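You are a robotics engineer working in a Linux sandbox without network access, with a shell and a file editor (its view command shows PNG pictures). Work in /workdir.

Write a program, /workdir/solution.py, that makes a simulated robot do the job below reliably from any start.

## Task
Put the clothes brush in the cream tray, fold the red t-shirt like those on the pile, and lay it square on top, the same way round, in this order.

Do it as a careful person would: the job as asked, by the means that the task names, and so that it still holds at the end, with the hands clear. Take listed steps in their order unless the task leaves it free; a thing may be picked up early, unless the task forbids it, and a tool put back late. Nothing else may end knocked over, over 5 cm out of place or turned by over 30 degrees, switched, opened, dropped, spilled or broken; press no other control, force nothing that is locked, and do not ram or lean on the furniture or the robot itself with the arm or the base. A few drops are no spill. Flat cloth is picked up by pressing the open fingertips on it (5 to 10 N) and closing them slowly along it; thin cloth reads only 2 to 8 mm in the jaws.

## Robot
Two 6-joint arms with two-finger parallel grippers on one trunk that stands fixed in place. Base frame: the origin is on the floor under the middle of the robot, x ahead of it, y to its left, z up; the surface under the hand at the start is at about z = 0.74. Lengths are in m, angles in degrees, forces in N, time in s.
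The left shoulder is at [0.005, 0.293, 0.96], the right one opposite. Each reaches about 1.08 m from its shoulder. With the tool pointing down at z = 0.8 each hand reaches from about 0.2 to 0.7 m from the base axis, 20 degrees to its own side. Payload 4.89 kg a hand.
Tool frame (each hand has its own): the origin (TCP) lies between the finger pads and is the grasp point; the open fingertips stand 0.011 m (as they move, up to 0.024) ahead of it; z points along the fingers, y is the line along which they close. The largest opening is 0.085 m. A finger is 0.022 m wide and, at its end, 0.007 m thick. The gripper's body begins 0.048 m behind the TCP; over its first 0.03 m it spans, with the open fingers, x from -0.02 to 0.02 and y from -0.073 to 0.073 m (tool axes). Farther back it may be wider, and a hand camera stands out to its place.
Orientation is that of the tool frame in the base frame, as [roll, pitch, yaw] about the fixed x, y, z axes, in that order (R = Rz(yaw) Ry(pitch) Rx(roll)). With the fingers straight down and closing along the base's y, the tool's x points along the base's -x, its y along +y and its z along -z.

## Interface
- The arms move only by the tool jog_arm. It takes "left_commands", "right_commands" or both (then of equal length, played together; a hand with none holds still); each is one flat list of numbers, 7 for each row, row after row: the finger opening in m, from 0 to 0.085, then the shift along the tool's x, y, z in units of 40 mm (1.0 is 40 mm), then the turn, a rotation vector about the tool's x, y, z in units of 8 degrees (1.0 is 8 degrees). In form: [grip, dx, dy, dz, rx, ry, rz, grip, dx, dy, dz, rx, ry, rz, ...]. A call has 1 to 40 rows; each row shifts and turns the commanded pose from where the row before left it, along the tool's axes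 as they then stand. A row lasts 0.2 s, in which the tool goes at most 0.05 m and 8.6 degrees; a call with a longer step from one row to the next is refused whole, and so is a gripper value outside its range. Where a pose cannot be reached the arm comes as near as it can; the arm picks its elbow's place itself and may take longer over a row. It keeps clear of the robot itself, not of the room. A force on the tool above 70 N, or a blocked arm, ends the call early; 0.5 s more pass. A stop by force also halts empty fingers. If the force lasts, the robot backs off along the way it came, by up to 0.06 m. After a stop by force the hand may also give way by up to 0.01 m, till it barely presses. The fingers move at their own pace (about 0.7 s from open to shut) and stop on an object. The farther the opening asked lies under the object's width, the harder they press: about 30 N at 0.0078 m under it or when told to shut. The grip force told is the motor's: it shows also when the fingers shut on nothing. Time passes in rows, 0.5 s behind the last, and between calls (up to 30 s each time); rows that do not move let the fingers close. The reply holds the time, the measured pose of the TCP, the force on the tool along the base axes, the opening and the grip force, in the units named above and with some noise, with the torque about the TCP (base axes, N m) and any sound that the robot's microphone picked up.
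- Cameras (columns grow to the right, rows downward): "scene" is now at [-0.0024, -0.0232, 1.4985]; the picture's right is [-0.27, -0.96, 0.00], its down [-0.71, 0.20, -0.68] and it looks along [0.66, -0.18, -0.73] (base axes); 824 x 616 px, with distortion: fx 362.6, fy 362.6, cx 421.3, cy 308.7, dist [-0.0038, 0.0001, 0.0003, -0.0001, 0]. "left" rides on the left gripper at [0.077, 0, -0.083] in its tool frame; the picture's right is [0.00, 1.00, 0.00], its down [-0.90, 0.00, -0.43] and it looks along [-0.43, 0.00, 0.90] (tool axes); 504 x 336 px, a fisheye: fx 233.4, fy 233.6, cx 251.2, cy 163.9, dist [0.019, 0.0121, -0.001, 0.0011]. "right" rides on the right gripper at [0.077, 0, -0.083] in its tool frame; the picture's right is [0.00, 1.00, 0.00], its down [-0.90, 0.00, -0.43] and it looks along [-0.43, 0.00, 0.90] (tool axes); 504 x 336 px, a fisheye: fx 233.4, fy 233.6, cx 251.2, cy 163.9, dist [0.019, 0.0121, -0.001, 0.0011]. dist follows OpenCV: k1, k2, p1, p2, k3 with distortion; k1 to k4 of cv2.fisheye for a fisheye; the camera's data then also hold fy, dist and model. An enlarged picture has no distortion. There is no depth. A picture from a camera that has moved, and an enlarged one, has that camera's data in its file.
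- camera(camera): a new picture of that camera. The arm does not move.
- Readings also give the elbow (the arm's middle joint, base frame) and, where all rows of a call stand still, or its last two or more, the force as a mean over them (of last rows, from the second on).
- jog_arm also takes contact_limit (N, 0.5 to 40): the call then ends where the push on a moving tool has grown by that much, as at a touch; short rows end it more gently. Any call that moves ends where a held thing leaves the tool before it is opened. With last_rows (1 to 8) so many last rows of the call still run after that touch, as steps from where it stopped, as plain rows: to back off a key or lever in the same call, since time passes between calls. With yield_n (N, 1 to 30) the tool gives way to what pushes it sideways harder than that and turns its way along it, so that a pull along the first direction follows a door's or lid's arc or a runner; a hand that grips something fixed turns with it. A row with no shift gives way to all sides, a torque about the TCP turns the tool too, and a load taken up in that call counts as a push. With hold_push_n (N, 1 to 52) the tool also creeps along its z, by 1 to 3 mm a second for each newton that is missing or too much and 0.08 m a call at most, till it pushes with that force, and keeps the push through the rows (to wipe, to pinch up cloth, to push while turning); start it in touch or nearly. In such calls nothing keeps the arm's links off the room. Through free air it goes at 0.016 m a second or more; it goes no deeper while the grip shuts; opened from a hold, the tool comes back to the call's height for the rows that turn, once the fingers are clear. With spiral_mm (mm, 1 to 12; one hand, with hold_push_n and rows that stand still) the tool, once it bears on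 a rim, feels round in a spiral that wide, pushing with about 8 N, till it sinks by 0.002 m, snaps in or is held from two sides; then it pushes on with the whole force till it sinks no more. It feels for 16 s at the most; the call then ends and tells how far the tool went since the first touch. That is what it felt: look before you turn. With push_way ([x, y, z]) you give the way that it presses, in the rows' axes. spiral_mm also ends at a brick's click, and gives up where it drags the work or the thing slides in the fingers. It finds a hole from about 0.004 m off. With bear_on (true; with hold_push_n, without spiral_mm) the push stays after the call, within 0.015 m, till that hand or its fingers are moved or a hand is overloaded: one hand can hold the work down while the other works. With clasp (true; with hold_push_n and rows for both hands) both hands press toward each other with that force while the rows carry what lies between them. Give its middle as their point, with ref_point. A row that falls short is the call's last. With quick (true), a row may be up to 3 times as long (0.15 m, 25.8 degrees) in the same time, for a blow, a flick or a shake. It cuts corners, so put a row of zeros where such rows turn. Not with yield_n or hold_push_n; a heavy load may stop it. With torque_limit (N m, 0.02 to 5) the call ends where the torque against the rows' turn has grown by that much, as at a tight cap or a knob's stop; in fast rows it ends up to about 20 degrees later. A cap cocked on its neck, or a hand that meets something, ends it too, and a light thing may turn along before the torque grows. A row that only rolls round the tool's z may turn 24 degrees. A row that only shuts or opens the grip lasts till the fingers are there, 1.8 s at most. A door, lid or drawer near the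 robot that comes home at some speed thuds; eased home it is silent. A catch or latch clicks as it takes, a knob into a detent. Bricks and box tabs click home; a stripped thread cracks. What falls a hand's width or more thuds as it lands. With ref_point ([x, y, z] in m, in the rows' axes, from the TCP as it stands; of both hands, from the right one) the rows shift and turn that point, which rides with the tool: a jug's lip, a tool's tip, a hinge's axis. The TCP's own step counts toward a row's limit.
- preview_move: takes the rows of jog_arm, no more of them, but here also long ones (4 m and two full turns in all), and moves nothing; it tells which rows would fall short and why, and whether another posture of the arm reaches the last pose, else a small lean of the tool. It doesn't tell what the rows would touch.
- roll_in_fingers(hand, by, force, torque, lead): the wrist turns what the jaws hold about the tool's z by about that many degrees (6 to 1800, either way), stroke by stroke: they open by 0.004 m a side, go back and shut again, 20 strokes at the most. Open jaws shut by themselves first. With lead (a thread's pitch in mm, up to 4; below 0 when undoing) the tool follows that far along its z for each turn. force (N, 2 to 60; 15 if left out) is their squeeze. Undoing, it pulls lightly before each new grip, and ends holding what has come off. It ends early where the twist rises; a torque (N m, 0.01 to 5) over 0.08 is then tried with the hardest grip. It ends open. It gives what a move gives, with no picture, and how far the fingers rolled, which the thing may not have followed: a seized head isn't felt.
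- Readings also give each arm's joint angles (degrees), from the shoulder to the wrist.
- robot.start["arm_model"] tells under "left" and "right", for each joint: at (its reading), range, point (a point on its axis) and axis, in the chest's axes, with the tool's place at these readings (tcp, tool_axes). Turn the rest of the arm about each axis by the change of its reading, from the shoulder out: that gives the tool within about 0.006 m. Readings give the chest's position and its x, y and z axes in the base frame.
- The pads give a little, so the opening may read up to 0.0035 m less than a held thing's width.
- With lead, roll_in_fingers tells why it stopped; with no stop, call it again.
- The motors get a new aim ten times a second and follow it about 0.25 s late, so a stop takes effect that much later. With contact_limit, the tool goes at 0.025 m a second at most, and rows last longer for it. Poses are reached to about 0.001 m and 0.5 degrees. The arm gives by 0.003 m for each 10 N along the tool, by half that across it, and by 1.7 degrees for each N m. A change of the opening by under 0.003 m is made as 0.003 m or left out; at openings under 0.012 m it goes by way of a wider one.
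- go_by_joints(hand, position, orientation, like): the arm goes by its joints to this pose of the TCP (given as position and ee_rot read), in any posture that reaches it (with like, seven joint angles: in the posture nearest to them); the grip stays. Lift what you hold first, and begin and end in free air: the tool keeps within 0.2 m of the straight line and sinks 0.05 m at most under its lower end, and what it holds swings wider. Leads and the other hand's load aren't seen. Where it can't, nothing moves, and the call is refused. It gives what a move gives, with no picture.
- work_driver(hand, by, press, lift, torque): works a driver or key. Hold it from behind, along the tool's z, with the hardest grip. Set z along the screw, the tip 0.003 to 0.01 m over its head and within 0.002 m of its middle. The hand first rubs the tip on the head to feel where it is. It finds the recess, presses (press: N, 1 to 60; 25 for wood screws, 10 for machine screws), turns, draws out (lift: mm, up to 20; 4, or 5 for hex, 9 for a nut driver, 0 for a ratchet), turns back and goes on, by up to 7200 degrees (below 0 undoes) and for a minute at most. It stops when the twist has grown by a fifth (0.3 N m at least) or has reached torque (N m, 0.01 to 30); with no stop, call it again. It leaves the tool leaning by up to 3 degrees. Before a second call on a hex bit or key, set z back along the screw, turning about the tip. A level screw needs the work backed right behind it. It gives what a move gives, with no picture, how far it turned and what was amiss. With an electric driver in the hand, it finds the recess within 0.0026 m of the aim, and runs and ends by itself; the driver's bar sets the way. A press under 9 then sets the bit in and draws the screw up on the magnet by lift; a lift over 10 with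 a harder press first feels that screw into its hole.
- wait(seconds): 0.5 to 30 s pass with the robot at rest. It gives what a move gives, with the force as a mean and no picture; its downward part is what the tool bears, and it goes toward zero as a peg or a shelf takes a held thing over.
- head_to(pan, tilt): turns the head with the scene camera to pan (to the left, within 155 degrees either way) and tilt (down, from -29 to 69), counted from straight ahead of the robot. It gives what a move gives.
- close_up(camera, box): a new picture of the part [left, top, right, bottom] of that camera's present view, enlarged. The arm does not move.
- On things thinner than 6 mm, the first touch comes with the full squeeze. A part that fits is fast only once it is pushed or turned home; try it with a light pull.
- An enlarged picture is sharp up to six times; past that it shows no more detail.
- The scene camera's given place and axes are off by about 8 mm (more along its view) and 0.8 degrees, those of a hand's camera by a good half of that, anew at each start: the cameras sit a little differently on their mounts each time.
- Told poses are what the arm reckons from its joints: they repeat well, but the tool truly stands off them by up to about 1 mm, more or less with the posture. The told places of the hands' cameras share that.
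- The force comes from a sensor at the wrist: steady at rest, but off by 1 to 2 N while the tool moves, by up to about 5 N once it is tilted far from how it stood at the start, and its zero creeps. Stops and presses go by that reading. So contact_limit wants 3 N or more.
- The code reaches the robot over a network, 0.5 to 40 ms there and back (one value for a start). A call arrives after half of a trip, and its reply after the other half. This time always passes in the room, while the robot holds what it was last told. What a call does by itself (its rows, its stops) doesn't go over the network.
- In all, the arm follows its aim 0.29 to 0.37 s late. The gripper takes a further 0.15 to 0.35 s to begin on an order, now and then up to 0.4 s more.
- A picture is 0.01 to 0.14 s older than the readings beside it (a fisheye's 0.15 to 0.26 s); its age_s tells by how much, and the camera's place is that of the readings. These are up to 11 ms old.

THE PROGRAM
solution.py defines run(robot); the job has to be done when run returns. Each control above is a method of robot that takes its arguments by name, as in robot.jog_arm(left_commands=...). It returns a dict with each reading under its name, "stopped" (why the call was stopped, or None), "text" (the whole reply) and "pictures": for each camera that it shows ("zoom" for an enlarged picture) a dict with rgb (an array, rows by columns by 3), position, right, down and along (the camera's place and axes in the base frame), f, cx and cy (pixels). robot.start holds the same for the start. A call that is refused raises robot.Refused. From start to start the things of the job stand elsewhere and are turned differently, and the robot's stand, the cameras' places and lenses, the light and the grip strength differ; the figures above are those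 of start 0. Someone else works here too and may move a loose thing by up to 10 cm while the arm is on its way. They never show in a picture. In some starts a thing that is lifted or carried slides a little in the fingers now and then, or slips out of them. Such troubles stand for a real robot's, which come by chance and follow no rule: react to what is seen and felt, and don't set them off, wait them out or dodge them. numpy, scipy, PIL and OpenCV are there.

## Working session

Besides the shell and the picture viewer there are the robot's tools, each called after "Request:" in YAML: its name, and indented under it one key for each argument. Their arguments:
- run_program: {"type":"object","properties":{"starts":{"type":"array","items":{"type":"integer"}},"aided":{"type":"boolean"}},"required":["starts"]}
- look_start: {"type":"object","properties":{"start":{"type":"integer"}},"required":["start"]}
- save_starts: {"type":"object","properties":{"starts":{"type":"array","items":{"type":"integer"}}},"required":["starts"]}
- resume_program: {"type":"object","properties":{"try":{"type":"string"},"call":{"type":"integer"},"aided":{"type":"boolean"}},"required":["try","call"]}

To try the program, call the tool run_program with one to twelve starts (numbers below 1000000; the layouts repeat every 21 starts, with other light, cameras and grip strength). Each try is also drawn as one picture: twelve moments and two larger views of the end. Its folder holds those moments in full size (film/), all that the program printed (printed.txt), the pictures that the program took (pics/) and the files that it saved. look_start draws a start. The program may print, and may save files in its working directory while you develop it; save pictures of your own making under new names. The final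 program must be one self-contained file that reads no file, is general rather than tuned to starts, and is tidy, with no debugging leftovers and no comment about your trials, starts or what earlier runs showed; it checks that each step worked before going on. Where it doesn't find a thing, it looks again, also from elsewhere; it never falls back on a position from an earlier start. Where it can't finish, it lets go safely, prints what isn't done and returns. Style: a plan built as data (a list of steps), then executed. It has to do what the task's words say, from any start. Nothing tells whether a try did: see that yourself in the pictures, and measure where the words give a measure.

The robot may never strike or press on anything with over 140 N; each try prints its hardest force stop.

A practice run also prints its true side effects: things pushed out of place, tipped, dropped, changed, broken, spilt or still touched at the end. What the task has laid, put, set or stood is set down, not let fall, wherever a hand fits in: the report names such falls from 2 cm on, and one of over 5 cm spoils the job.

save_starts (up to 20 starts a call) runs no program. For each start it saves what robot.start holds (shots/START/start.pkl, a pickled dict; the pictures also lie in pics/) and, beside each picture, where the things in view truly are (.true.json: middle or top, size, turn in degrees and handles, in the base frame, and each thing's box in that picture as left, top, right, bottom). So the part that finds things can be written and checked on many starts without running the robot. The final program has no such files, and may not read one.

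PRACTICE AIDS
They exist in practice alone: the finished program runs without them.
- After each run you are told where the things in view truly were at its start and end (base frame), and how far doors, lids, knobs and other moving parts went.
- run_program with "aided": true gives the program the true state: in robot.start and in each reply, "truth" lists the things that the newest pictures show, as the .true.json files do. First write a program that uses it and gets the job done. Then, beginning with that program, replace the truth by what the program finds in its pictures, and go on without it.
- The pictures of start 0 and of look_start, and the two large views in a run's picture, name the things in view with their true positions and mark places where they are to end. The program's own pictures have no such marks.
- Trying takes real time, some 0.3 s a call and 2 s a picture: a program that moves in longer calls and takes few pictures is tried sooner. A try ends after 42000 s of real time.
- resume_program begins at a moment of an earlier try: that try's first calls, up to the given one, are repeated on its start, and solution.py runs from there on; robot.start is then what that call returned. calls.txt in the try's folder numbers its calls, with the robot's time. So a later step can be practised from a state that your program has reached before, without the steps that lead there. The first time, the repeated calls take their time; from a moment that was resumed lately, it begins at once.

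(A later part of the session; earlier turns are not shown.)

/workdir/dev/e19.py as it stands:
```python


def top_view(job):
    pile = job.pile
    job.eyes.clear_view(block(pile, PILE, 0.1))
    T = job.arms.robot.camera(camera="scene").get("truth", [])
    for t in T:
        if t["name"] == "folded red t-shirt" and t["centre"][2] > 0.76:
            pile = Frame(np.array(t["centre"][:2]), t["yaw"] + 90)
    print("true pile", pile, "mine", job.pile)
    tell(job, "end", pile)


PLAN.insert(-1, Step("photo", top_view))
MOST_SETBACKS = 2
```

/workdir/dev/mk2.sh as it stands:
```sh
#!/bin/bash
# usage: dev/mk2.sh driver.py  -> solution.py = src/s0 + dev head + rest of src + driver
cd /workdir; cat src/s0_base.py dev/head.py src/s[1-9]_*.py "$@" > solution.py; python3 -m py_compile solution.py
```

```bash
cd /workdir && cat src/s5_job.py dev/head.py
```

```text
# ---------------------------------------------------------------- what the steps share

# The pile's height, and the frame of the lettering on it, without the shirt that is to be folded.
BARE_PILE = PILE[2], Frame(np.array([-0.035, 0.0]), 0.0)


class Job:
    """The robot, and what it has seen of the table and the things on it."""

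    def __init__(self, robot):
        self.arms = Arms(robot)
        self.eyes = Eyes(robot, self.arms)
        self.table = self.tray = self.pile = self.pile_home = None
        self.pile_top, self.chest = BARE_PILE
        self.grip_places = cycle([0.0, 0.03, -0.03])
        # What was last measured on the shirt.
        self.shirt = self.sleeves = self.half_widths = self.length = self.left_outline = None
        self.face_down = False

    def views(self, near):
        """Pictures for a search: round a place, of the whole table, of each part of it, and from the hands."""
        if near is not None:
            yield self.eyes.clear_view(above(Frame(near, self.table.yaw).box((0.55, 0.55)), 0.02)), near
        for ahead, left, size in ((-0.1, 0, (0.6, 1.3)), (0, 0.4, (0.8, 0.7)), (0, -0.4, (0.8, 0.7)), (0, 0, (0.8, 0.7))):
            yield self.eyes.clear_view(above(self.table.moved(ahead, left).box(size), 0.02)), None
        for hand in HANDS:
            self.arms.move({hand: Pose(self.table.at(-0.05, 0.25 * SIDE[hand], 0.4), self.table.yaw, UPRIGHT, 0.085)})
            yield self.eyes.from_hand(hand), None

    def seek(self, name, finder, near=None, **details):
        for picture, place in self.views(near):
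            found = finder(picture, self.table, place, **details)
            if found is not None:
                return found
        raise Setback(f"the {name} is nowhere to be seen")

    def see_pile(self):
        self.pile = self.arms.things[PILE] = self.seek("pile", find_pile, self.pile and self.pile.origin, top=self.pile_top, chest=self.chest)

    def see_tray(self, others=()):
        self.tray = self.arms.things[TRAY] = self.seek("tray", find_tray, self.tray and self.tray.origin, others=others)

    def see_table(self, picture):
        table = self.table = find_table(picture)
        self.arms.walls = [(table.world([TABLE[0] / 2 - 0.01, 0]), -table.ahead), (table.world([0, -TABLE[1] / 2 - 0.03]), table.left)]

    def shirt_in(self, picture, middle, half=0.6):
        return Silhouette(picture, middle, picture.cover([block(self.pile, PILE, 0.018)]), half=half, table=self.table)

    def see_shirt(self):
        """The shirt's silhouette, wherever it lies beside the pile."""
        def finder(picture, table, near):
            shirt = self.shirt_in(picture, table.origin, 0.85)
            return shirt if shirt.area > 0.015 else None

        return self.seek("red t-shirt", finder)

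    def view_shirt(self, frame, size, hands=HANDS):
        """A clear picture of this part of the table, and the shirt's silhouette in it."""
        picture = self.eyes.clear_view(above(frame.box(size), 0.0), hands)
        return picture, self.shirt_in(picture, frame.origin, max(size) * 0.7)

    def pinch(self, spots, **details):
        if min(self.tray.beyond(xy, TRAY) for xy, _ in spots.values()) < 0.035:
            raise Setback("the cloth lies too near the tray to be pinched")
        pinch(self.arms, spots, **details)

    def room_at(self, xy, shirt):
        """The distance from each place to the nearest thing or edge of the table."""
        return np.min([-shirt.depth(xy), self.pile.beyond(xy, PILE), self.tray.beyond(xy, TRAY), -self.table.beyond(xy, TABLE)], 0)

    def places(self, cell):
        ahead, left = np.meshgrid(*(np.arange(-size / 2, size / 2, cell) for size in TABLE))
        return self.table.world(np.stack([ahead.ravel(), left.ravel()], 1))

    def best_site(self, outline, stops, heading, turn, later_pile=None):
        """The frame in which a cloth of this outline lies clear, and each (hand, ahead, left, height) is in reach."""
        xy, outline, best = self.places(0.015), subdivided(np.asarray(outline, float), 0.04), (np.inf, None)
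        patch = Patch(self.table.origin, 1.6, 0.005)
        costs = (3000 * np.maximum(0.03 - self.tray.moved(0, 0.5).beyond(patch.xy, (TRAY[0], TRAY[1] + 1)), 0),
                 1500 * np.maximum(0.03 - self.pile.moved(0, -0.5).beyond(patch.xy, (PILE[0], PILE[1] + 1)), 0),
                 100 * np.maximum(PILE[1] / 2 - (later_pile or self.pile).local(patch.xy)[..., 1], 0),
                 1500 * np.maximum(0.03 + self.table.beyond(patch.xy, TABLE), 0))
        for yaw in heading + np.arange(-turn, turn + 1, 5):
            turned = Frame(np.zeros(2), yaw)
            cells = tuple(((xy[:, None] + turned.world(outline) - patch.corner) / patch.cell).round().astype(int).T)
            cost = 0.3 * abs(yaw - heading) + sum(c[cells].max(0) for c in costs)
            for hand, ahead, left, height in stops:
                place = xy + turned.world([ahead, left])
                reach = norm(above(place, height) - ARM_BASE[hand])
                cost += 60 * np.maximum(reach - 0.8, 0) + 1500 * np.maximum(reach - 1.01, 0) + 1e4 * np.maximum(reach - 1.05, 0)
                cost += 300 * np.maximum(0.52 - norm(place), 0) + 600 * np.maximum(0.36 - norm(place - ARM_BASE[hand][:2]), 0)
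            if cost.min() < best[0]:
                best = (cost.min(), Frame(xy[np.argmin(cost)], yaw))
        print("   site %.0f" % best[0], best[1])  # DEV
        return best[1]


# ---------------------------------------------------------------- looking round

def showing_options(job, hand, shirt, distance, used):
    """Poses that show a fingertip to the scene camera against the bare table, about so far from the robot."""
    eye, backdrop = job.eyes.wide.position, job.places(0.05)
    backdrop = above(backdrop[job.room_at(backdrop, shirt) > 0.09], 0.0)
    low, high = (backdrop + (eye - backdrop) * height / (eye[2] - TABLE_Z) for height in (0.08, 0.2))
    pos = np.vstack([low[job.room_at(low[:, :2], shirt) > 0.09], high])
    sight = angle_of(pos - eye)
    steepness = np.degrees(np.arctan2(eye[2] - pos[:, 2], norm((pos - eye)[:, :2])))
    tilt = -np.clip(steepness - 35, 0, 30)[:, None] * unit(sight)
    yaw = bearing(hand, pos) + wrap(sight + 90 - bearing(hand, pos), 180)
    postures = arm_posture(hand, pos, yaw, tilt)[1]
    hidden = [share_hidden(eye, p[None] - 0.02 * UP, balls[None], slice(-14))[0] for p, balls in zip(pos, postures)]
    cost = 150 * abs(norm(pos[:, :2]) - distance) + abs(sight - job.table.yaw - SIDE[hand] * 25) + 300 * np.array(hidden)
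    return Options(pos, yaw, tilt, cost + 200 * (pos[:, 2] - TABLE_Z) + sum(300 * np.maximum(0.25 - norm(pos - p), 0) for p in used))


def fit_mount(sightings):
    """The camera's turn and shift that best explain where the fingertips showed; a sighting at odds with the rest is left out."""
    def misfit(mount):
        seen = [(Picture(data, mount).pixels(end) - pixel) / data["f"] / 0.0015 for data, end, pixel in sightings]
        return np.concatenate([*seen, mount / [0.012, 0.012, 0.012, 0.008, 0.008, 0.012]])

    fit = least_squares(misfit, np.zeros(6))
    if fit.cost < 12:
        return fit.cost, fit.x, sightings
    fewer = (fit_mount(sightings[:k] + sightings[k + 1:]) for k in range(len(sightings)))
    return min(fewer, key=lambda result: result[0] - 12 * len(result[2]))


def calibrate(job, shirt):
    """Find how the scene camera sits on its mount, by looking at the fingertips in several places."""
    arms, eyes, sightings = job.arms, job.eyes, []
    for distance in (0.5, 0.95, 0.7, 0.85):
        used = [end for _, end, _ in sightings]
        poses = arms.choose({h: showing_options(job, h, shirt, distance, used) for h in HANDS}, {h: Pose(grip=0.0) for h in HANDS})
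        high = {h: pose.raised_to(0.24) for h, pose in poses.items()}
        arms.move(high, poses)
        for hand in HANDS:
            pose = arms.measured(hand)
            picture = eyes.close_up(pose.pos + 0.09 * np.vstack([np.eye(3), -np.eye(3)]) - 0.03 * UP)
            end, pixel = find_fingertip(picture, pose)
            if pixel is not None:
                sightings.append((picture.data, end, pixel))
        arms.move(high)
        _, mount, sightings = fit_mount(sightings)
        if len(sightings) >= 4:
            break
    eyes.mount = mount
    print("mount", eyes.mount.round(4).tolist(), len(sightings), "%.1f" % _)  # DEV


def look_round(job):
    eyes = job.eyes
    first = eyes.wide
    job.see_table(first)
    eyes.turn_to(job.table.at(-0.05, 0.05, 0.1))
    job.see_tray()
    job.see_pile()
    calibrate(job, job.see_shirt())
    job.see_table(Picture(first.data, eyes.mount, first.arm_balls))
    job.see_tray()
    job.see_pile()


# ---------------------------------------------------------------- the brush

def brush_in(job, picture, near):
    """The brush's frame and the height of its top: on the pile, else in the tray or on the table."""
    for top in (PILE[2] + BRUSH[2], BRUSH[2]):
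        brush = find_brush(picture, job.table, top, near)
        if brush is not None and (top == BRUSH[2] or job.pile.beyond(brush.origin, PILE) < 0):
            return brush, top + 0.004 * (job.tray.beyond(brush.origin, TRAY) < 0)
    return None


def carrying_poses(arms, hand, source, target):
    """The cheapest way to hold the brush at both (frame, top): its cost, and the two poses."""
    flip, turn, lean = (a.ravel() for a in np.meshgrid([-180.0, 0, 180], [-180.0, 0, 180], np.arange(-40.0, 41, 5)))
    first = source[0].yaw + flip
    second = first + wrap(target[0].yaw - first, 180) + turn
    cost, poses = 0.5 * abs(lean) + 0.2 * abs(second - first) + 0.05 * abs(first - bearing(hand, source[0].origin)), []
    for (frame, top), yaw in ((source, first), (target, second)):
        poses.append(Pose(above(frame.origin, top - 0.002), yaw, lean[:, None] * unit(yaw)))
        cost = cost + arm_posture(hand, poses[-1].pos + 0.04 * UP, *poses[-1][1:3])[0] + arms.room_cost(arm_posture(hand, *poses[-1][:3])[1])
    k = np.argmin(cost)
    return cost[k], [Pose(p.pos, p.yaw[k], p.tilt[k]) for p in poses]


def lies_on_shirt(job, brush, shirt):
    """Whether the fingers would meet loose cloth beside the brush."""
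    return shirt.depth(brush.world([(0, 0.035), (0, -0.035)])).max() > -0.012 and job.pile.beyond(brush.origin, PILE) > 0


def way_round(job, hand, start, goal, shirt):
    """Places from the start to the goal that keep off the shirt and the table's edges, as far as the hand reaches."""
    shares, offsets = np.linspace(0, 1, 2 + int(norm(goal - start) / 0.04)), np.arange(-0.3, 0.31, 0.03)
    bulges = np.array([np.interp(shares, [0, 0.25, 0.75, 1], [0, a, b, 0]) for a in offsets for b in offsets])
    ways = start + shares[:, None] * (goal - start) + bulges[..., None] * job.table.ahead
    cost = 0.02 * abs(bulges) + np.clip(shirt.depth(ways) + 0.09, 0, 0.09) + 3 * np.maximum(job.table.beyond(ways, TABLE) + 0.1, 0)
    return ways[np.argmin((cost + 5 * np.maximum(norm(ways - ARM_BASE[hand][:2]) - 0.9, 0)).sum(1))]


def grip_brush(job, hand, source, target, shirt):
    """Look at the brush from close by, and shut the fingers on it."""
    arms, eyes, (brush, top) = job.arms, job.eyes, source
    on_shirt = lies_on_shirt(job, brush, shirt)
    take = carrying_poses(arms, hand, source, target)[1][0]
    view = take.shifted(-(0.2 if on_shirt else 0.09) * take.along / -take.along[2])._replace(grip=0.08)
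    arms.go({hand: view.raised_to(0.24)}, {hand: view})
    picture = eyes.from_hand(hand)
    seen = find_brush(picture, job.table, top, brush.origin)
    if seen is None:
        return
    if on_shirt:
        eyes_at = np.array([eyes.wide.position, picture.position])
        rays = above([brush.origin, seen.origin], top) - eyes_at
        point = eyes_at[1] + rays[1] * np.linalg.lstsq(rays.T * [1, -1], eyes_at[1] - eyes_at[0], rcond=None)[0][1]
        # A high grip, at another place each time, leaves the cloth behind.
        seen, top = Frame(point[:2], seen.yaw).moved(next(job.grip_places), 0), float(np.clip(point[2] - TABLE_Z, top, 0.18)) + 0.009
    take = carrying_poses(arms, hand, (seen, top), target)[1][0]._replace(grip=0.06 if on_shirt else 0.08)
    if abs(job.tray.beyond(seen.world([(0, s) for s in np.linspace(-0.05, 0.05, 21)]), TRAY)).min() < 0.008:
        take = take.raised_to(TRAY[2] + 0.002 + finger_reach(BRUSH[1]))
    print("grip", hand, seen, "top %.3f" % top, take.pos, on_shirt)  # DEV
    arms.go({hand: take.shifted(0.04 * UP)})
    if not arms.move({hand: take, "exact": True}, contact_limit=10):
        arms.move({hand: arms.aim[hand].shifted(0.004 * UP), "exact": True})
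    arms.move({hand: Pose(grip=0.02), "exact": True})


def carry_brush(job, hand, source, target, shirt):
    """Take the brush from one (frame, top) to the other. Gives up, with an empty hand, if it loses it."""
    arms, eyes, in_tray = job.arms, job.eyes, target[0] is job.tray
    grip_brush(job, hand, source, target, shirt)
    take = arms.aim[hand]
    turns = wrap(target[0].yaw - take.yaw, 180) + np.array([-180.0, 0, 180])
    options = Options(above(np.tile(target[0].origin, (3, 1)), target[1]), take.yaw + turns,
                      norm(take.tilt) * unit(angle_of(take.tilt) + turns), 0.2 * abs(turns))
    put = arms.choose({hand: options}, arms.aim)[hand]

    def holding():
        return 0.025 < arms.opening(hand) < 0.06

    def travel(goal):
        start = arms.aim[hand]
        xy = way_round(job, hand, start.pos[:2], goal.pos[:2], shirt)
        way = [start.towards(goal, share) for share in np.linspace(0, 1, len(xy))]
        heights = np.max([np.interp(-shirt.depth(xy), [-0.03, 0.08], [0.22, 0.077]), np.interp(job.pile.beyond(xy, PILE), [0.07, 0.12], [0.1, 0.077])], 0)
        return arms.move(*({hand: pose._replace(pos=above(p, z))} for pose, p, z in zip(way, xy, heights))) and holding()

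    arrived = holding() and travel(put)
    for _ in range(3):
        if not (arrived and in_tray and tray_has_moved(eyes.close_up(block(job.tray, TRAY, 0.14)), job.table, job.tray, arms.aim[hand])):
            break
        arrived = travel(put.shifted(np.append(0.22 * SIDE[hand] * job.table.left, 0)))
        job.tray = find_tray(eyes.close_up(block(job.tray, TRAY, 0.14)), job.table, job.tray.origin) or job.tray
        turn = wrap(job.tray.yaw - put.yaw, 180)
        put = Pose(above(job.tray.origin, target[1]), put.yaw + turn, norm(put.tilt) * unit(angle_of(put.tilt) + turn))
        arrived = arrived and travel(put)
    if arrived:
        arms.move({hand: put.shifted(0.03 * UP), "exact": True}, step=0.025)
    if holding():
        arms.move({hand: Pose(above(arms.aim[hand].pos, 0.02)), "exact": True}, step=0.005, contact_limit=3)
    print("brush", hand, arms.opening(hand), arms.aim[hand], str(arms.reply["stopped"])[:60])  # DEV
    arms.move({hand: Pose(grip=0.056), "exact": True}, {hand: Pose(arms.aim[hand].pos + 0.06 * UP), "exact": True})


def stow_brush(job):
    """Bring the brush to the tray; by way of the bare table if it lies on the shirt or neither hand reaches both."""
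    near = job.pile.origin
    for _ in range(9):
        brush, top = job.seek("brush", lambda picture, table, place: brush_in(job, picture, place), near)
        job.see_tray([block(brush, BRUSH, 0.003)])
        if job.tray.beyond(brush.box(BRUSH), TRAY).max() < -0.002:
            return
        shirt = job.see_shirt()
        source, target = (brush, top), (job.tray, BRUSH[2] + 0.004)
        costs = {h: carrying_poses(job.arms, h, source, target)[0] for h in HANDS}
        on_shirt = lies_on_shirt(job, brush, shirt)
        if min(costs.values()) > 80 or on_shirt:
            xy = job.places(0.02)
            reach = np.max([norm(xy - ARM_BASE[h][:2]) for h in HANDS], 0)
            detour = norm(xy - (brush if on_shirt else job.tray).origin)
            spot = xy[np.argmin(np.maximum(reach, 0.8) + 0.05 * detour + 5 * np.maximum(0.1 - job.room_at(xy, shirt), 0))]
            target = (Frame(spot, angle_of(spot * [1, 0.5])), BRUSH[2])
            costs = {h: carrying_poses(job.arms, h, source, target)[0] for h in HANDS}
        carry_brush(job, min(costs, key=costs.get), source, target, shirt)
        near = target[0].origin
    raise Setback("the brush does not come to lie in the tray")


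def check_brush(job):
    brush = find_brush(job.eyes.clear_view(block(job.tray, TRAY, 0.14)), job.table, BRUSH[2], job.tray.origin)
    if brush is not None and job.tray.beyond(brush.origin, TRAY) > 0:
        stow_brush(job)


# ---------------------------------------------------------------- the pile

def slide_pile(job, place, tolerance):
    """Push the pile sideways with the open fingers till it stands at this place."""
    arms = job.arms
    for _ in range(4):
        job.see_pile()
        pile = job.pile
        log_pile(job)  # DEV
        drift, way = pile.local(place.origin)
        if abs(way) < tolerance:
            return
        push, goal = np.sign(way) * pile.left, pile.moved(np.clip(drift, -0.3 * abs(way), 0.3 * abs(way)), way)
        course = (goal.origin - pile.origin) / abs(way)
        start, end = pile.origin - course * (PILE[1] / 2 + 0.04), goal.origin - course * PILE[1] / 2
        yaw, lean, cant = (a.ravel() for a in np.meshgrid(pile.yaw + np.array([-90.0, 90]), np.arange(0.0, 41, 5), np.arange(-12.0, 33, 4)))
        opening = np.minimum(0.07, 0.025 / np.sin(np.radians(abs(cant) + 1e-6)))
        tilt = lean[:, None] * push + cant[:, None] * pile.ahead
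        poses, cost = [touching(Pose(None, yaw, tilt), xy, 0.005, opening) for xy in (start, end)], {}
        del arms.things[PILE]
        for hand in HANDS:
            postures = [arm_posture(hand, *pose[:3]) for pose in poses]
            cost[hand] = abs(lean - 30) + 3 * abs(cant) + 0.05 * abs(yaw - arms.aim[hand].yaw) + sum(s + arms.room_cost(b) for s, b in postures)
        hand = min(cost, key=lambda h: cost[h].min())
        k = np.argmin(cost[hand])
        start, end = (Pose(pose.pos[k], yaw[k], tilt[k], opening[k]) for pose in poses)
        print("push", hand, "%.3f %.3f" % (way, drift), cant[k], lean[k], "cost %.0f" % cost[hand][k])  # DEV
        arms.move({hand: start.raised_to(0.2)}, {hand: start.shifted(0.04 * UP)}, {hand: start, "exact": True, "step": 0.02},
                  {hand: end, "exact": True, "step": 0.02})
        clear = arms.aim[hand].shifted(np.append(-0.025 * push, 0.004))
        arms.move({hand: clear, "exact": True}, {hand: clear.raised_to(0.2)})
        job.pile = goal
    raise Setback("the pile does not slide to its place")


import time as _time
_print = print
_T0 = _time.time()
np.set_printoptions(legacy="1.25", precision=3, suppress=True)


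def print(*a):
    with open("log.txt", "a") as f:
        _print(*a, file=f)


def truth(s, name):
    for t in s.get("truth", []):
        if t["name"] == name:
            return t


def show(arms, tag=""):
    s = arms.reply
    print(tag, "t", s["time"], "real %.0f" % (_time.time() - _T0), *[f"| {h[0]} {np.round(s[h+'_position'],3).tolist()} y{arms.aim[h].yaw:.0f} t{np.round(arms.aim[h].tilt).tolist()} F{s[h+'_wrist_force']} o{s[h+'_opening']} g{s[h+'_grasp_force']}" for h in HANDS])


_move = Arms.move


def _logged(self, *legs, **kw):
    ok = _move(self, *legs, **kw)
    if not ok and "contact_limit" not in kw:
        print("STOPPED", self.reply["time"], str(self.reply["stopped"])[:120], [l[:200] for l in self.reply["text"].split("\n") if "row" in l])
    return ok


Arms.move = _logged


_close_up = None


def log_pile(job):
    T = job.arms.robot.camera(camera="scene").get("truth", [])
    P = sorted(((t["centre"][2], *job.pile.local(t["centre"]).round(3).tolist(), round(t["yaw"] + 90 - job.pile.yaw)) for t in T if t["name"] == "folded red t-shirt"))
    print("PILES", [p[1:] for p in P])


def tell(job, tag="", frame=None):
    t = truth(job.arms.robot.camera(camera="scene"), "red t-shirt")
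    show(job.arms, tag)
    if t:
        P = np.array(t["own_corners"] + [t["neck"]])
        if frame is not None:
            P = np.c_[frame.local(P), P[:, 2] - TABLE_Z]
        print("     truth", P.round(3).tolist(), t["lies_open"], t["top_z"], frame.local(t["corners"]).round(3).tolist() if frame is not None else "")
```

```bash
cd /workdir && cat src/s6_fold.py
```

```text
# ---------------------------------------------------------------- the shirt

HALF_LINE = 0.329
SIDE_LINE = 0.15
SIDE_SPOT = 0.218
PRINT_ON_FOLD = -0.02

# The hands' way, as (ahead, height, lean), for laying the halved shirt down toward the robot.
HALVING_WAY = [(0.46, 0.43, 0), (0.28, 0.28, 10), (0.12, 0.14, 25), (0.02, 0.035, 38)]

# Their way across the pile: out, drawing the shirt's lower side flat over the pile's edge, and back in an arc
# that lays the body on it while the upper side trails under.
WAY_OUT = [(0.38, 0.55, 0), (0.27, 0.41, -10), (-0.02, 0.385, -20), (-0.19, 0.345, -30)]
WAY_BACK = [(-0.12, 0.335, -30), (-0.03, 0.3, -30), (0.05, 0.22, -35), (0.09, 0.12, -45), (0.152, 0.075, -50)]


def laying_way(length):
    """The hands' way, as (ahead, height) from where the cloth's end is to lie, for laying it out away from the robot."""
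    return [(-0.1, length + 0.04), (0.1, length - 0.06), (0.27, length - 0.22), (length, 0.04)]


def both_hands(width, way):
    return [(h, ahead, SIDE[h] * width / 2, height) for h in HANDS for ahead, height, *_ in way]


def free_hands(job):
    """After a setback: one hand keeps the shirt if it has it, and what else is held is let go."""
    arms = job.arms
    keeping = [h for h in HANDS if h in arms.holding and has_cloth(arms, h)][:1]
    let_go(arms, [h for h in HANDS if h not in keeping], 0.06)
    for hand in HANDS:
        if not arms.move({hand: arms.aim[hand].shifted(0.03 * UP * (hand not in keeping)).raised_to(0.25)}):
            arms.unwind(hand)


def set_down(job):
    """Lower the shirt, if a hand holds it, onto the free part of the table."""
    arms = job.arms
    for hand in list(arms.holding):
        site = job.best_site(0.15 * unit(np.arange(0, 360, 45)), [(h, 0, 0, 0.7) for h in HANDS], 0, 0)
        high = Pose(site.at(0, 0, 0.75), bearing(hand, site.origin), UPRIGHT)
        arms.move({hand: arms.aim[hand].raised_to(0.5)}, {hand: high}, {hand: high._replace(pos=site.at(0, 0, 0.06))})
        let_go(arms, [hand], 0.06)
        job.pile_top, job.chest = BARE_PILE


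def make_room(job):
    """Push the pile away from the tray if the shirt would not fit between them."""
    if job.pile_home is None:
        job.see_pile()
        job.pile_home = job.pile
    set_down(job)
    pile, tray = (job.table.local(corners)[:, 1] for corners in (job.pile_home.box(PILE), job.tray.box(TRAY)))
    gap, spare = tray.min() - pile.max(), pile.min() + TABLE[1] / 2 - 0.12
    way = min(0.72 - gap, spare) if gap < 0.67 else 0
    far_out = norm(job.pile_home.world([0, -PILE[1] / 2 - way]) - ARM_BASE["right"][:2]) > 0.88
    slide_pile(job, job.pile_home.moved(-0.3 * way * far_out, -way), 0.03)


def take_up(job):
    """Get hold of the shirt with the right hand: by the top of its heap, else by the side that is to lie on the right."""
    arms, eye = job.arms, job.eyes.wide.position
    if job.pile_top > PILE[2]:
        job.pile_top, job.chest = BARE_PILE
        job.pinch({"right": (job.pile.world([-0.04, -0.1]), job.pile.yaw)}, thickness=PILE[2] + 0.005)
        return
    for height in (0.11, 0.07, None):
        shirt = job.see_shirt()
        middle = shirt.points.mean(0)
        if height is None or shirt.area > 0.1:
            break
        middle += (eye[:2] - middle) * 0.028 / (eye[2] - TABLE_Z)
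        grab = Pose(above(middle, height), bearing("right", middle), UPRIGHT, 0.06)
        arms.go({"right": grab.raised_to(0.22)}, {"right": grab}, {"right": Pose(grip=0.0), "exact": True})
        arms.move({"right": arms.aim["right"].raised_to(0.3)})
        print("grab", height, "area %.3f" % shirt.area, arms.opening("right"), arms.reply["time"])  # DEV
        if has_cloth(arms, "right"):
            arms.holding.add("right")
            return
    lay = Frame(middle, (job.shirt or job.table).yaw)
    shirt = job.view_shirt(lay, (0.8, 0.9))[1]
    side = lay.world([lay.local(shirt.points)[:, 0].max() - 0.31, 0.3 if job.face_down else -0.3])
    job.pinch({"right": inside_edge(shirt, side, 0.04)})
    job.face_down = False


def watching_options(job, hand, xy):
    """Poses from which this hand's camera looks level at the space over a place, and past the pile."""
    turn, distance, lean = (a.ravel() for a in np.meshgrid(np.arange(20.0, 151, 10), [0.28, 0.36], [60.0, 70]))
    yaw = job.table.yaw - SIDE[hand] * turn
    before_pile = np.maximum(35 - abs(wrap(yaw - angle_of(job.pile.origin - xy))), 0)
    return Options(above(xy - distance[:, None] * unit(yaw), 0.22), yaw, lean[:, None] * unit(yaw), 0.2 * turn + 3 * before_pile - 100 * distance - 0.3 * lean)


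def measure_hang(job, hand):
    """How far the shirt hangs down from this hand: roughly as the head sees it, then as the other hand does."""
    arms, other, pile = job.arms, OTHER[hand], block(job.pile, PILE, 0.018)
    top = arms.aim[hand]
    rough = hang_length(job.eyes.look(), top.pos, pile) or 0.5
    top = top._replace(pos=above(top.pos, min(rough + 0.15, 0.85)))
    watch = arms.choose({other: watching_options(job, other, top.pos[:2])}, {hand: top, other: Pose(grip=0.085)})
    print("rough %.3f" % rough, "effort %.0f" % arms.effort(other, watch[other]), watch)  # DEV
    if arms.effort(other, watch[other]) > 150 or not arms.move({other: arms.aim[other].raised_to(0.22)}, {hand: top, **watch}):
        return min(rough, 0.78)
    return min(hang_length(job.eyes.from_hand(other), arms.aim[hand].pos, pile) or rough, 0.81)


def catch_lowest_end(job, hand):
    """Let the shirt hang from this hand, trail its lowest end on the table and pinch that with the other."""
    arms, other = job.arms, OTHER[hand]
    site = job.best_site([(-0.07, 0.1), (0.26, 0.1), (0.26, -0.1), (-0.07, -0.1)],
                         [(hand, 0, 0, 0.76), (hand, 0.31, 0, 0.58), (other, 0, 0, 0)], job.table.yaw + SIDE[hand] * 60, 40)

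    def over(ahead, height):
        place = site.at(ahead, 0, height)
        return Pose(place - shortfall(hand, place), bearing(hand, site.origin), UPRIGHT)

    carry(arms, {hand: arms.aim[hand].towards(over(-0.06, 0.85), 0.3).raised_to(0.5)}, {hand: over(-0.06, 0.85)})
    length = measure_hang(job, hand)
    carry(arms, {hand: over(-0.06, length + 0.04)}, {hand: over(0.31, max(length - 0.17, 0.15)), "step": 0.04})
    tell(job, "hang %.3f" % length)  # DEV
    shirt = job.view_shirt(site.moved(0.03, 0), (0.36, 0.4), [other])[1]
    job.pinch({other: find_tip(shirt, site.world([0.4, 0]), site.local(shirt.points)[:, 0] < 0.17)})
    return length


def hand_over(arms, hand):
    """This hand lets go, once the other has lifted its end."""
    giver, taker = arms.aim[hand], arms.aim[OTHER[hand]]
    apart = np.append(unit(angle_of(taker.pos - giver.pos)), 0)
    carry(arms, {hand: Pose(above(giver.pos, 0.4), tilt=UPRIGHT), OTHER[hand]: Pose(above(giver.pos + 0.33 * apart, 0.42), tilt=UPRIGHT)})
    let_go(arms, [hand], 0.07)


def lay_out(job, hold, site, length):
    """Lay the hanging cloth on the site, as far out as the hands reach, and let go. Gives the line at which it ends."""
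    way = laying_way(length)
    end = length
    while max(norm(pose.pos - ARM_BASE[h]) for h, pose in hold.at(site, end, 0.04).items()) > 1.04 and end > 0.3:
        end -= 0.01
    floor = PILE[2] * any(frame.beyond(pose.pos, size) < 0.03 for size, frame in job.arms.things.items() for pose in hold.at(site, end, 0).values())
    hold.lay(site, way[:-1] + [(end, floor + min(0.05 + 0.5 * (length - end), 0.1)), (end, floor + 0.04)], 0.045, 0.04)
    return site.moved(end, 0)


def open_out(job):
    """Pass the shirt from hand to hand by its lowest end till they hold opposite corners, and lay it out so."""
    arms = job.arms
    if not arms.holding:
        take_up(job)
    (hand,) = arms.holding
    for long_enough, single_end in ((np.inf, 0.0), (0.722, 0.006), (0.722, 0.006), (0.0, np.inf)):
        length = catch_lowest_end(job, hand)
        if length > long_enough and arms.opening(OTHER[hand]) < single_end:
            break
        hand_over(arms, hand)
        hand = OTHER[hand]
    site = job.best_site([(0.46, 0.39), (0.2, 0.33), (0, 0.15), (0, -0.15), (0.2, -0.28), (0.46, -0.39)],
                         both_hands(0.74, laying_way(0.46)[::3]), 0, 60)
    hold = Hold(arms)
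    hold.straighten_hands()
    hold.width = min(length - 0.1, 0.6)
    carry(arms, hold.at(site, -0.05, 0.54))
    hold.tauten(0.85, 3)
    hold.width -= 0.012
    width = hold.width
    tell(job, "diag hold")  # DEV
    line = lay_out(job, hold, site, 0.46)
    shirt = job.view_shirt(site.moved(0.24, 0), (0.66, 0.95))[1]
    tell(job, "diag laid")  # DEV
    job.sleeves = find_sleeves(shirt, line, width)
    print("sleeves", job.sleeves)  # DEV


def lay_flat(job):
    """Hang the shirt by its sleeves and lay it flat, face up and with the hem toward the robot."""
    arms, length = job.arms, SLEEVE_SPOTS[0, 0] - 0.01
    site = job.best_site(np.clip(SHIRT, [0, -0.31], [0.56, 0.31]),
                         both_hands(0.5, [laying_way(length)[1], (0.49, 0.05)]) + both_hands(2 * SIDE_SPOT, [(HALF_LINE + 0.1, 0)]), 0, 60)
    job.pinch(job.sleeves, thickness=0.0015)
    hold = Hold(arms)
    lift = hold.at(hold.frame, 0, 0.2)
    hold.straighten_hands()
    hold.width = min(hold.width, 0.46)
    for _ in range(10):
        legs = lift, hold.at(site, 0.1, 0.55), hold.at(site, -0.1, length + 0.07)
        if min(map(clearance, arms.trace(legs, 0.049)[-12:])) > 0.02:
            break
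        site = site.moved(0.02, 0)
    print("   shifted", _)  # DEV
    carry(arms, *legs)
    hold.tauten(0.75, 3)
    tell(job, "sleeve hold")  # DEV
    lay_out(job, hold, site, length)
    job.shirt = site
    picture, shirt = job.view_shirt(site.moved(0.3, 0), (0.8, 0.8))
    tell(job, "flat laid")  # DEV
    stations = np.linspace(0.05, HALF_LINE, 6)
    job.shirt, sides = square_up(shirt, site, stations)
    letters = job.shirt.local(find_letters(picture, shirt))  # DEV
    print("print", len(letters), len(letters) and np.percentile(letters, [1, 50, 99], axis=0).T.tolist())  # DEV
    # A sleeve may lie beside the body, so each side is followed up from the hem.
    job.half_widths = {h: min(side[-1], np.polyval(siegelslopes(side, stations), HALF_LINE) + 0.005) for h, side in zip(HANDS, sides)}
    if not 0.42 < sum(job.half_widths.values()) < 0.52:
        raise Setback("the shirt does not lie flat")


def folding_place(job):
    """The nearest place for the pile at which both hands reach across it."""
    def cost(pile):
        reach = max(norm(pile.at(-0.02 - 0.135 * SIDE[h], left, height) - ARM_BASE[h]) for h in HANDS for left, height, _ in WAY_OUT[1:] + WAY_BACK)
        overhang = job.table.beyond(pile.box(PILE), TABLE).max()
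        return abs(job.pile_home.local(pile.origin)) @ [0.2, 1] + 5 * max(reach - 1.06, 0) + 3 * max(overhang, 0)

    return min((job.pile_home.moved(slant * way, way) for way in np.arange(0, 0.55, 0.01) for slant in (0, -0.1, -0.22)), key=cost)


def fold_in_half(job):
    """Lift the shirt by both sides at half its length, and lay it down with the chest on top."""
    arms, flat = job.arms, job.shirt
    site = job.best_site([(0, 0.24), (0.12, 0.3), (0.3, 0.3), (0.37, 0.08), (0.37, -0.08), (0.3, -0.29), (0.12, -0.29), (0, -0.24)],
                         both_hands(2 * SIDE_SPOT, HALVING_WAY[::3]) + [("left", 0.03, 0.143, 0), ("right", 0.33, 0.143, 0)],
                         job.table.yaw / 2, 20 + abs(job.table.yaw) // 5 * 5, folding_place(job))
    job.pinch({h: (flat.world([HALF_LINE, SIDE[h] * (job.half_widths[h] - 0.022)]), flat.yaw - 90 * SIDE[h]) for h in HANDS}, thickness=0.0007, firmness=3)
    hold = Hold(arms)
    hold.width += 0.025
    carry(arms, hold.at(hold.frame, 0, 0.15), hold.at(site, *HALVING_WAY[0]), step=0.04)
    hold.tauten(hold.width + 0.05, 5)
    tell(job, "half hold w %.3f T %.1f" % (hold.width, hold.tension()))  # DEV
    hold.lay(site, HALVING_WAY[1:], 0.028, 0.03)
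    job.shirt = site


def check_halved(job):
    """Measure the halved shirt: its middle line by the print, and its length from the fold to the collar."""
    picture, shirt = job.view_shirt(job.shirt.moved(0.18, 0), (0.55, 0.75))
    frame = square_up(shirt, job.shirt, [0.025, 0.04, 0.055])[0]
    letters = frame.local(find_letters(picture, shirt))
    print("print", len(letters), len(letters) and np.percentile(letters, [1, 50, 99], axis=0).T.tolist())  # DEV
    job.face_down = len(letters) < 100
    if job.face_down:
        raise Setback("the shirt's print is not on top")
    job.shirt = frame = frame.moved(0, np.percentile(letters[:, 1], [2, 98]).mean())
    across = np.linspace(-0.15, 0.15, 13)
    lengths = shirt.extent(frame.world([(0, s) for s in across]), frame.ahead) + np.interp(abs(across), [0, 0.05, 0.075, 0.1, 0.15], [0.019, 0.013, 0.002, 0.02, 0.04])
    job.length = np.median(lengths)
    outline = frame.local(shirt.patch.xy[abs(shirt.depths) < 0.0012])
    job.left_outline = outline[outline[:, 1] > 0.12]
    print("length %.3f" % job.length, lengths - job.length), tell(job, "halved", frame)  # DEV
    if abs(job.length - PILE[0]) > 0.022 or np.ptp(lengths) > 0.04:
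        raise Setback("the halved shirt is askew, or not as long as those on the pile")


def draw_pile_near(job):
    slide_pile(job, folding_place(job), 0.015)


def fold_onto_pile(job):
    """Lift the halved shirt along its left fold line, and lay it on the pile so that both sides come to lie under it."""
    arms, length = job.arms, job.length
    # The pile may have shoved the shirt along, so its left side is found again first.
    shirt = follow(job.view_shirt(job.shirt.moved(0.18, 0.2), (0.5, 0.55))[1], job.shirt, job.left_outline)
    job.pinch({"left": (shirt.world([0.025, SIDE_LINE]), shirt.yaw),
               "right": (shirt.world([min(length - 0.065, 0.65 - length), SIDE_LINE]), shirt.yaw + 180)}, thickness=0.0035, firmness=3)
    hold = Hold(arms)
    site = job.pile.moved(shirt.local(hold.frame.origin)[0] - length / 2 + 0.008, 0, 90)
    carry(arms, hold.at(hold.frame, 0, 0.1))
    hold.tauten(hold.width + 0.03, 5)
    out = [hold.at(site.moved(0, -0.014), *stop) for stop in WAY_OUT]
    carry(arms, hold.at(hold.frame, -0.09, 0.3), hold.at(hold.frame, -0.1, 0.48), out[0], step=0.04)
    tell(job, "side hold w %.3f T %.1f" % (hold.width, hold.tension()), job.pile)  # DEV
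    carry(arms, *out[1:], step=0.035)
    tell(job, "turn", job.pile)  # DEV
    job.pile_top, job.chest = PILE[2] + 0.022, None
    hold.lay(site, WAY_BACK, 0.03, 0.025)


def pat_down(job):
    """Press the folded shirt's corners lightly, so that they lie flat."""
    arms, pile = job.arms, job.pile
    job.eyes.step_aside(block(pile, PILE), HANDS)
    for xy in pile.world([(-0.155, -0.11), (-0.155, 0.11), (0.1, 0.11), (0.1, -0.11)]):
        pose = arms.choose({"right": pinch_options("right", xy, pile.yaw, 3)}, arms.aim)["right"]
        high, low, pressed = (touching(pose, xy, PILE[2] + height, 0.03) for height in (0.1, 0.05, 0.0))
        arms.go({"right": high}, {"right": low, "exact": True})
        arms.move({"right": pressed, "exact": True}, step=0.005, contact_limit=3)
        arms.move({"right": high, "exact": True}, step=0.03)


def check_fold(job):
    """The print has to show square in the middle of the pile, the top has to be smooth, and no cloth may hang beside it."""
    pile, top = job.pile, job.pile_top
    picture = job.eyes.clear_view(block(pile, PILE, 0.1))
    chest = pile.moved(PRINT_ON_FOLD, 0)
    lettering = find_print(picture, chest, top)
    if lettering is None:
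        raise Setback("the shirt's print does not show on top")
    job.chest = Frame(pile.local(lettering.origin), lettering.yaw - pile.yaw)
    shirt = Silhouette(picture, pile.origin, height=top, half=0.35)
    beside = picture.red & ~picture.cover([block(pile, (*PILE[:2], top), 0.027)])
    overhang = (shirt.mask & (picture.sample(beside, above(shirt.patch.xy, top)) > 0.5)).sum() * shirt.patch.cell ** 2
    print("check", pile.local(lettering.origin), "turn %.1f overhang %.5f pleats %.6f" % (lettering.yaw - pile.yaw, overhang, pleated_area(picture, Frame(lettering.origin, pile.yaw), top)))  # DEV
    if overhang > 0.0005 or abs(chest.local(lettering.origin)).max() > 0.025 or abs(lettering.yaw - pile.yaw) > 18:
        raise Setback("the shirt does not lie square on the pile")
    if pleated_area(picture, Frame(lettering.origin, pile.yaw), top) > 0.00008:
        raise Setback("the folded shirt is not smooth")


def push_pile_back(job):
    if job.pile_home is not None:
        slide_pile(job, job.pile_home, 0.018)
```

```bash
cd /workdir && sed -i 's/^MOST_SETBACKS = .*/MOST_SETBACKS = 4/' dev/e19.py && sh dev/mk2.sh dev/e19.py && cat dev/fl.sh dev/lg.sh dev/ds.sh dev/packs.py
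```

```text
r=$1; shift; for s in "$@"; do f=/workdir/data/$r/$s/log.txt; echo -n "$s: "; sed -n '/== open_out/,$p' $f | grep "^hang\|   lifted\|^taut\|Could\|^==\|^length\|^check " | sed -E "s/ t [0-9].*//; s/   lifted //; s/'left': /L/; s/'right': /R/; s/, [0-9.]+\)/)/g; s/[{}()]//g; s/ T .*//; s/^(length [0-9.]+).*/\1/; s/([LR])0\.00/\1/g; s/== (.)[a-z]*_?(.).*/\U\1\2/; s/Could not.*/FAIL/; s/hang 0/h/; s/taut 0/w/; s/overhang 0/o/; s/pleats 0/p/" | tr '\n' ' '; echo; grep -A1 "^end" $f | grep truth | sed -E 's/.*(\[[^]]*\])\] 0\.[0-9]+ (0\.[0-9]+)/     neck \1 top \2/; s/, /,/g; s/\b0\././g'; done
#!/bin/bash
# short log: dev/lg.sh run start [from-step]
sed -n "/${3:-.}/,\$p" /workdir/runs/$1_start$2/log.txt | grep -v "box (" | grep -v "   tip " | sed -E 's/([0-9]\.[0-9]{4})[0-9]+/\1/g; s/Frame\(origin=array//g; s/ real [0-9]+//; s/, /,/g; s/ y-?[0-9]+ t\[[^]]*\]//g' | cut -c1-${W:-260}
#!/bin/bash
cd /workdir; sh dev/mk2.sh dev/e19.py; python3 dev/sites.py "$@" 2>&1 | sed -E 's/\|(hang|diag|sleeve|flat|half|halved|side|turn)//g; s/site /s/g; s/push (.)[a-z]* ([-0-9.]*) [-0-9.]* [-0-9.]* [-0-9.]* cost /\1\2 c/g' | cut -c1-200
"""packs.py run start... : rectified packet views taken by the photo step"""
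import sys; sys.path.insert(0,'/workdir/dev')
from plan import *
def pic_times(run,s):
    calls=[c.split() for c in open(f'/workdir/data/{run}/{s}/calls.txt').read().strip().split('\n')]
    names=[os.path.basename(f) for f in sorted(glob.glob(f'/workdir/data/{run}/{s}/pics/*.png'))]
    calls=[c for c in calls if c[3] in('close_up','camera')]
    names=names[-len(calls):]
    return [(float(c[1]),n) for c,n in zip(calls,names)]
def photos(run,s):
    out=[]; pt=pic_times(run,s)
    for F,t in re.findall(r'true pile (Frame.*?) mine.*?\nend t ([0-9.]+)',log(run,s),re.S):
        out.append((eval(F),[n for tt,n in pt if tt>=float(t)-0.3 and 'zoom' in n][0][:3]))
    return out
if __name__=='__main__':
  run=sys.argv[1]; ims=[]
  for s in sys.argv[2:]:
    for F,n in photos(run,s): ims.append(view(pic(run,s,n),F,tag=f'{s}:{n}'))
  tools.save('/tmp/m.png',ims,min(len(ims),5))
```

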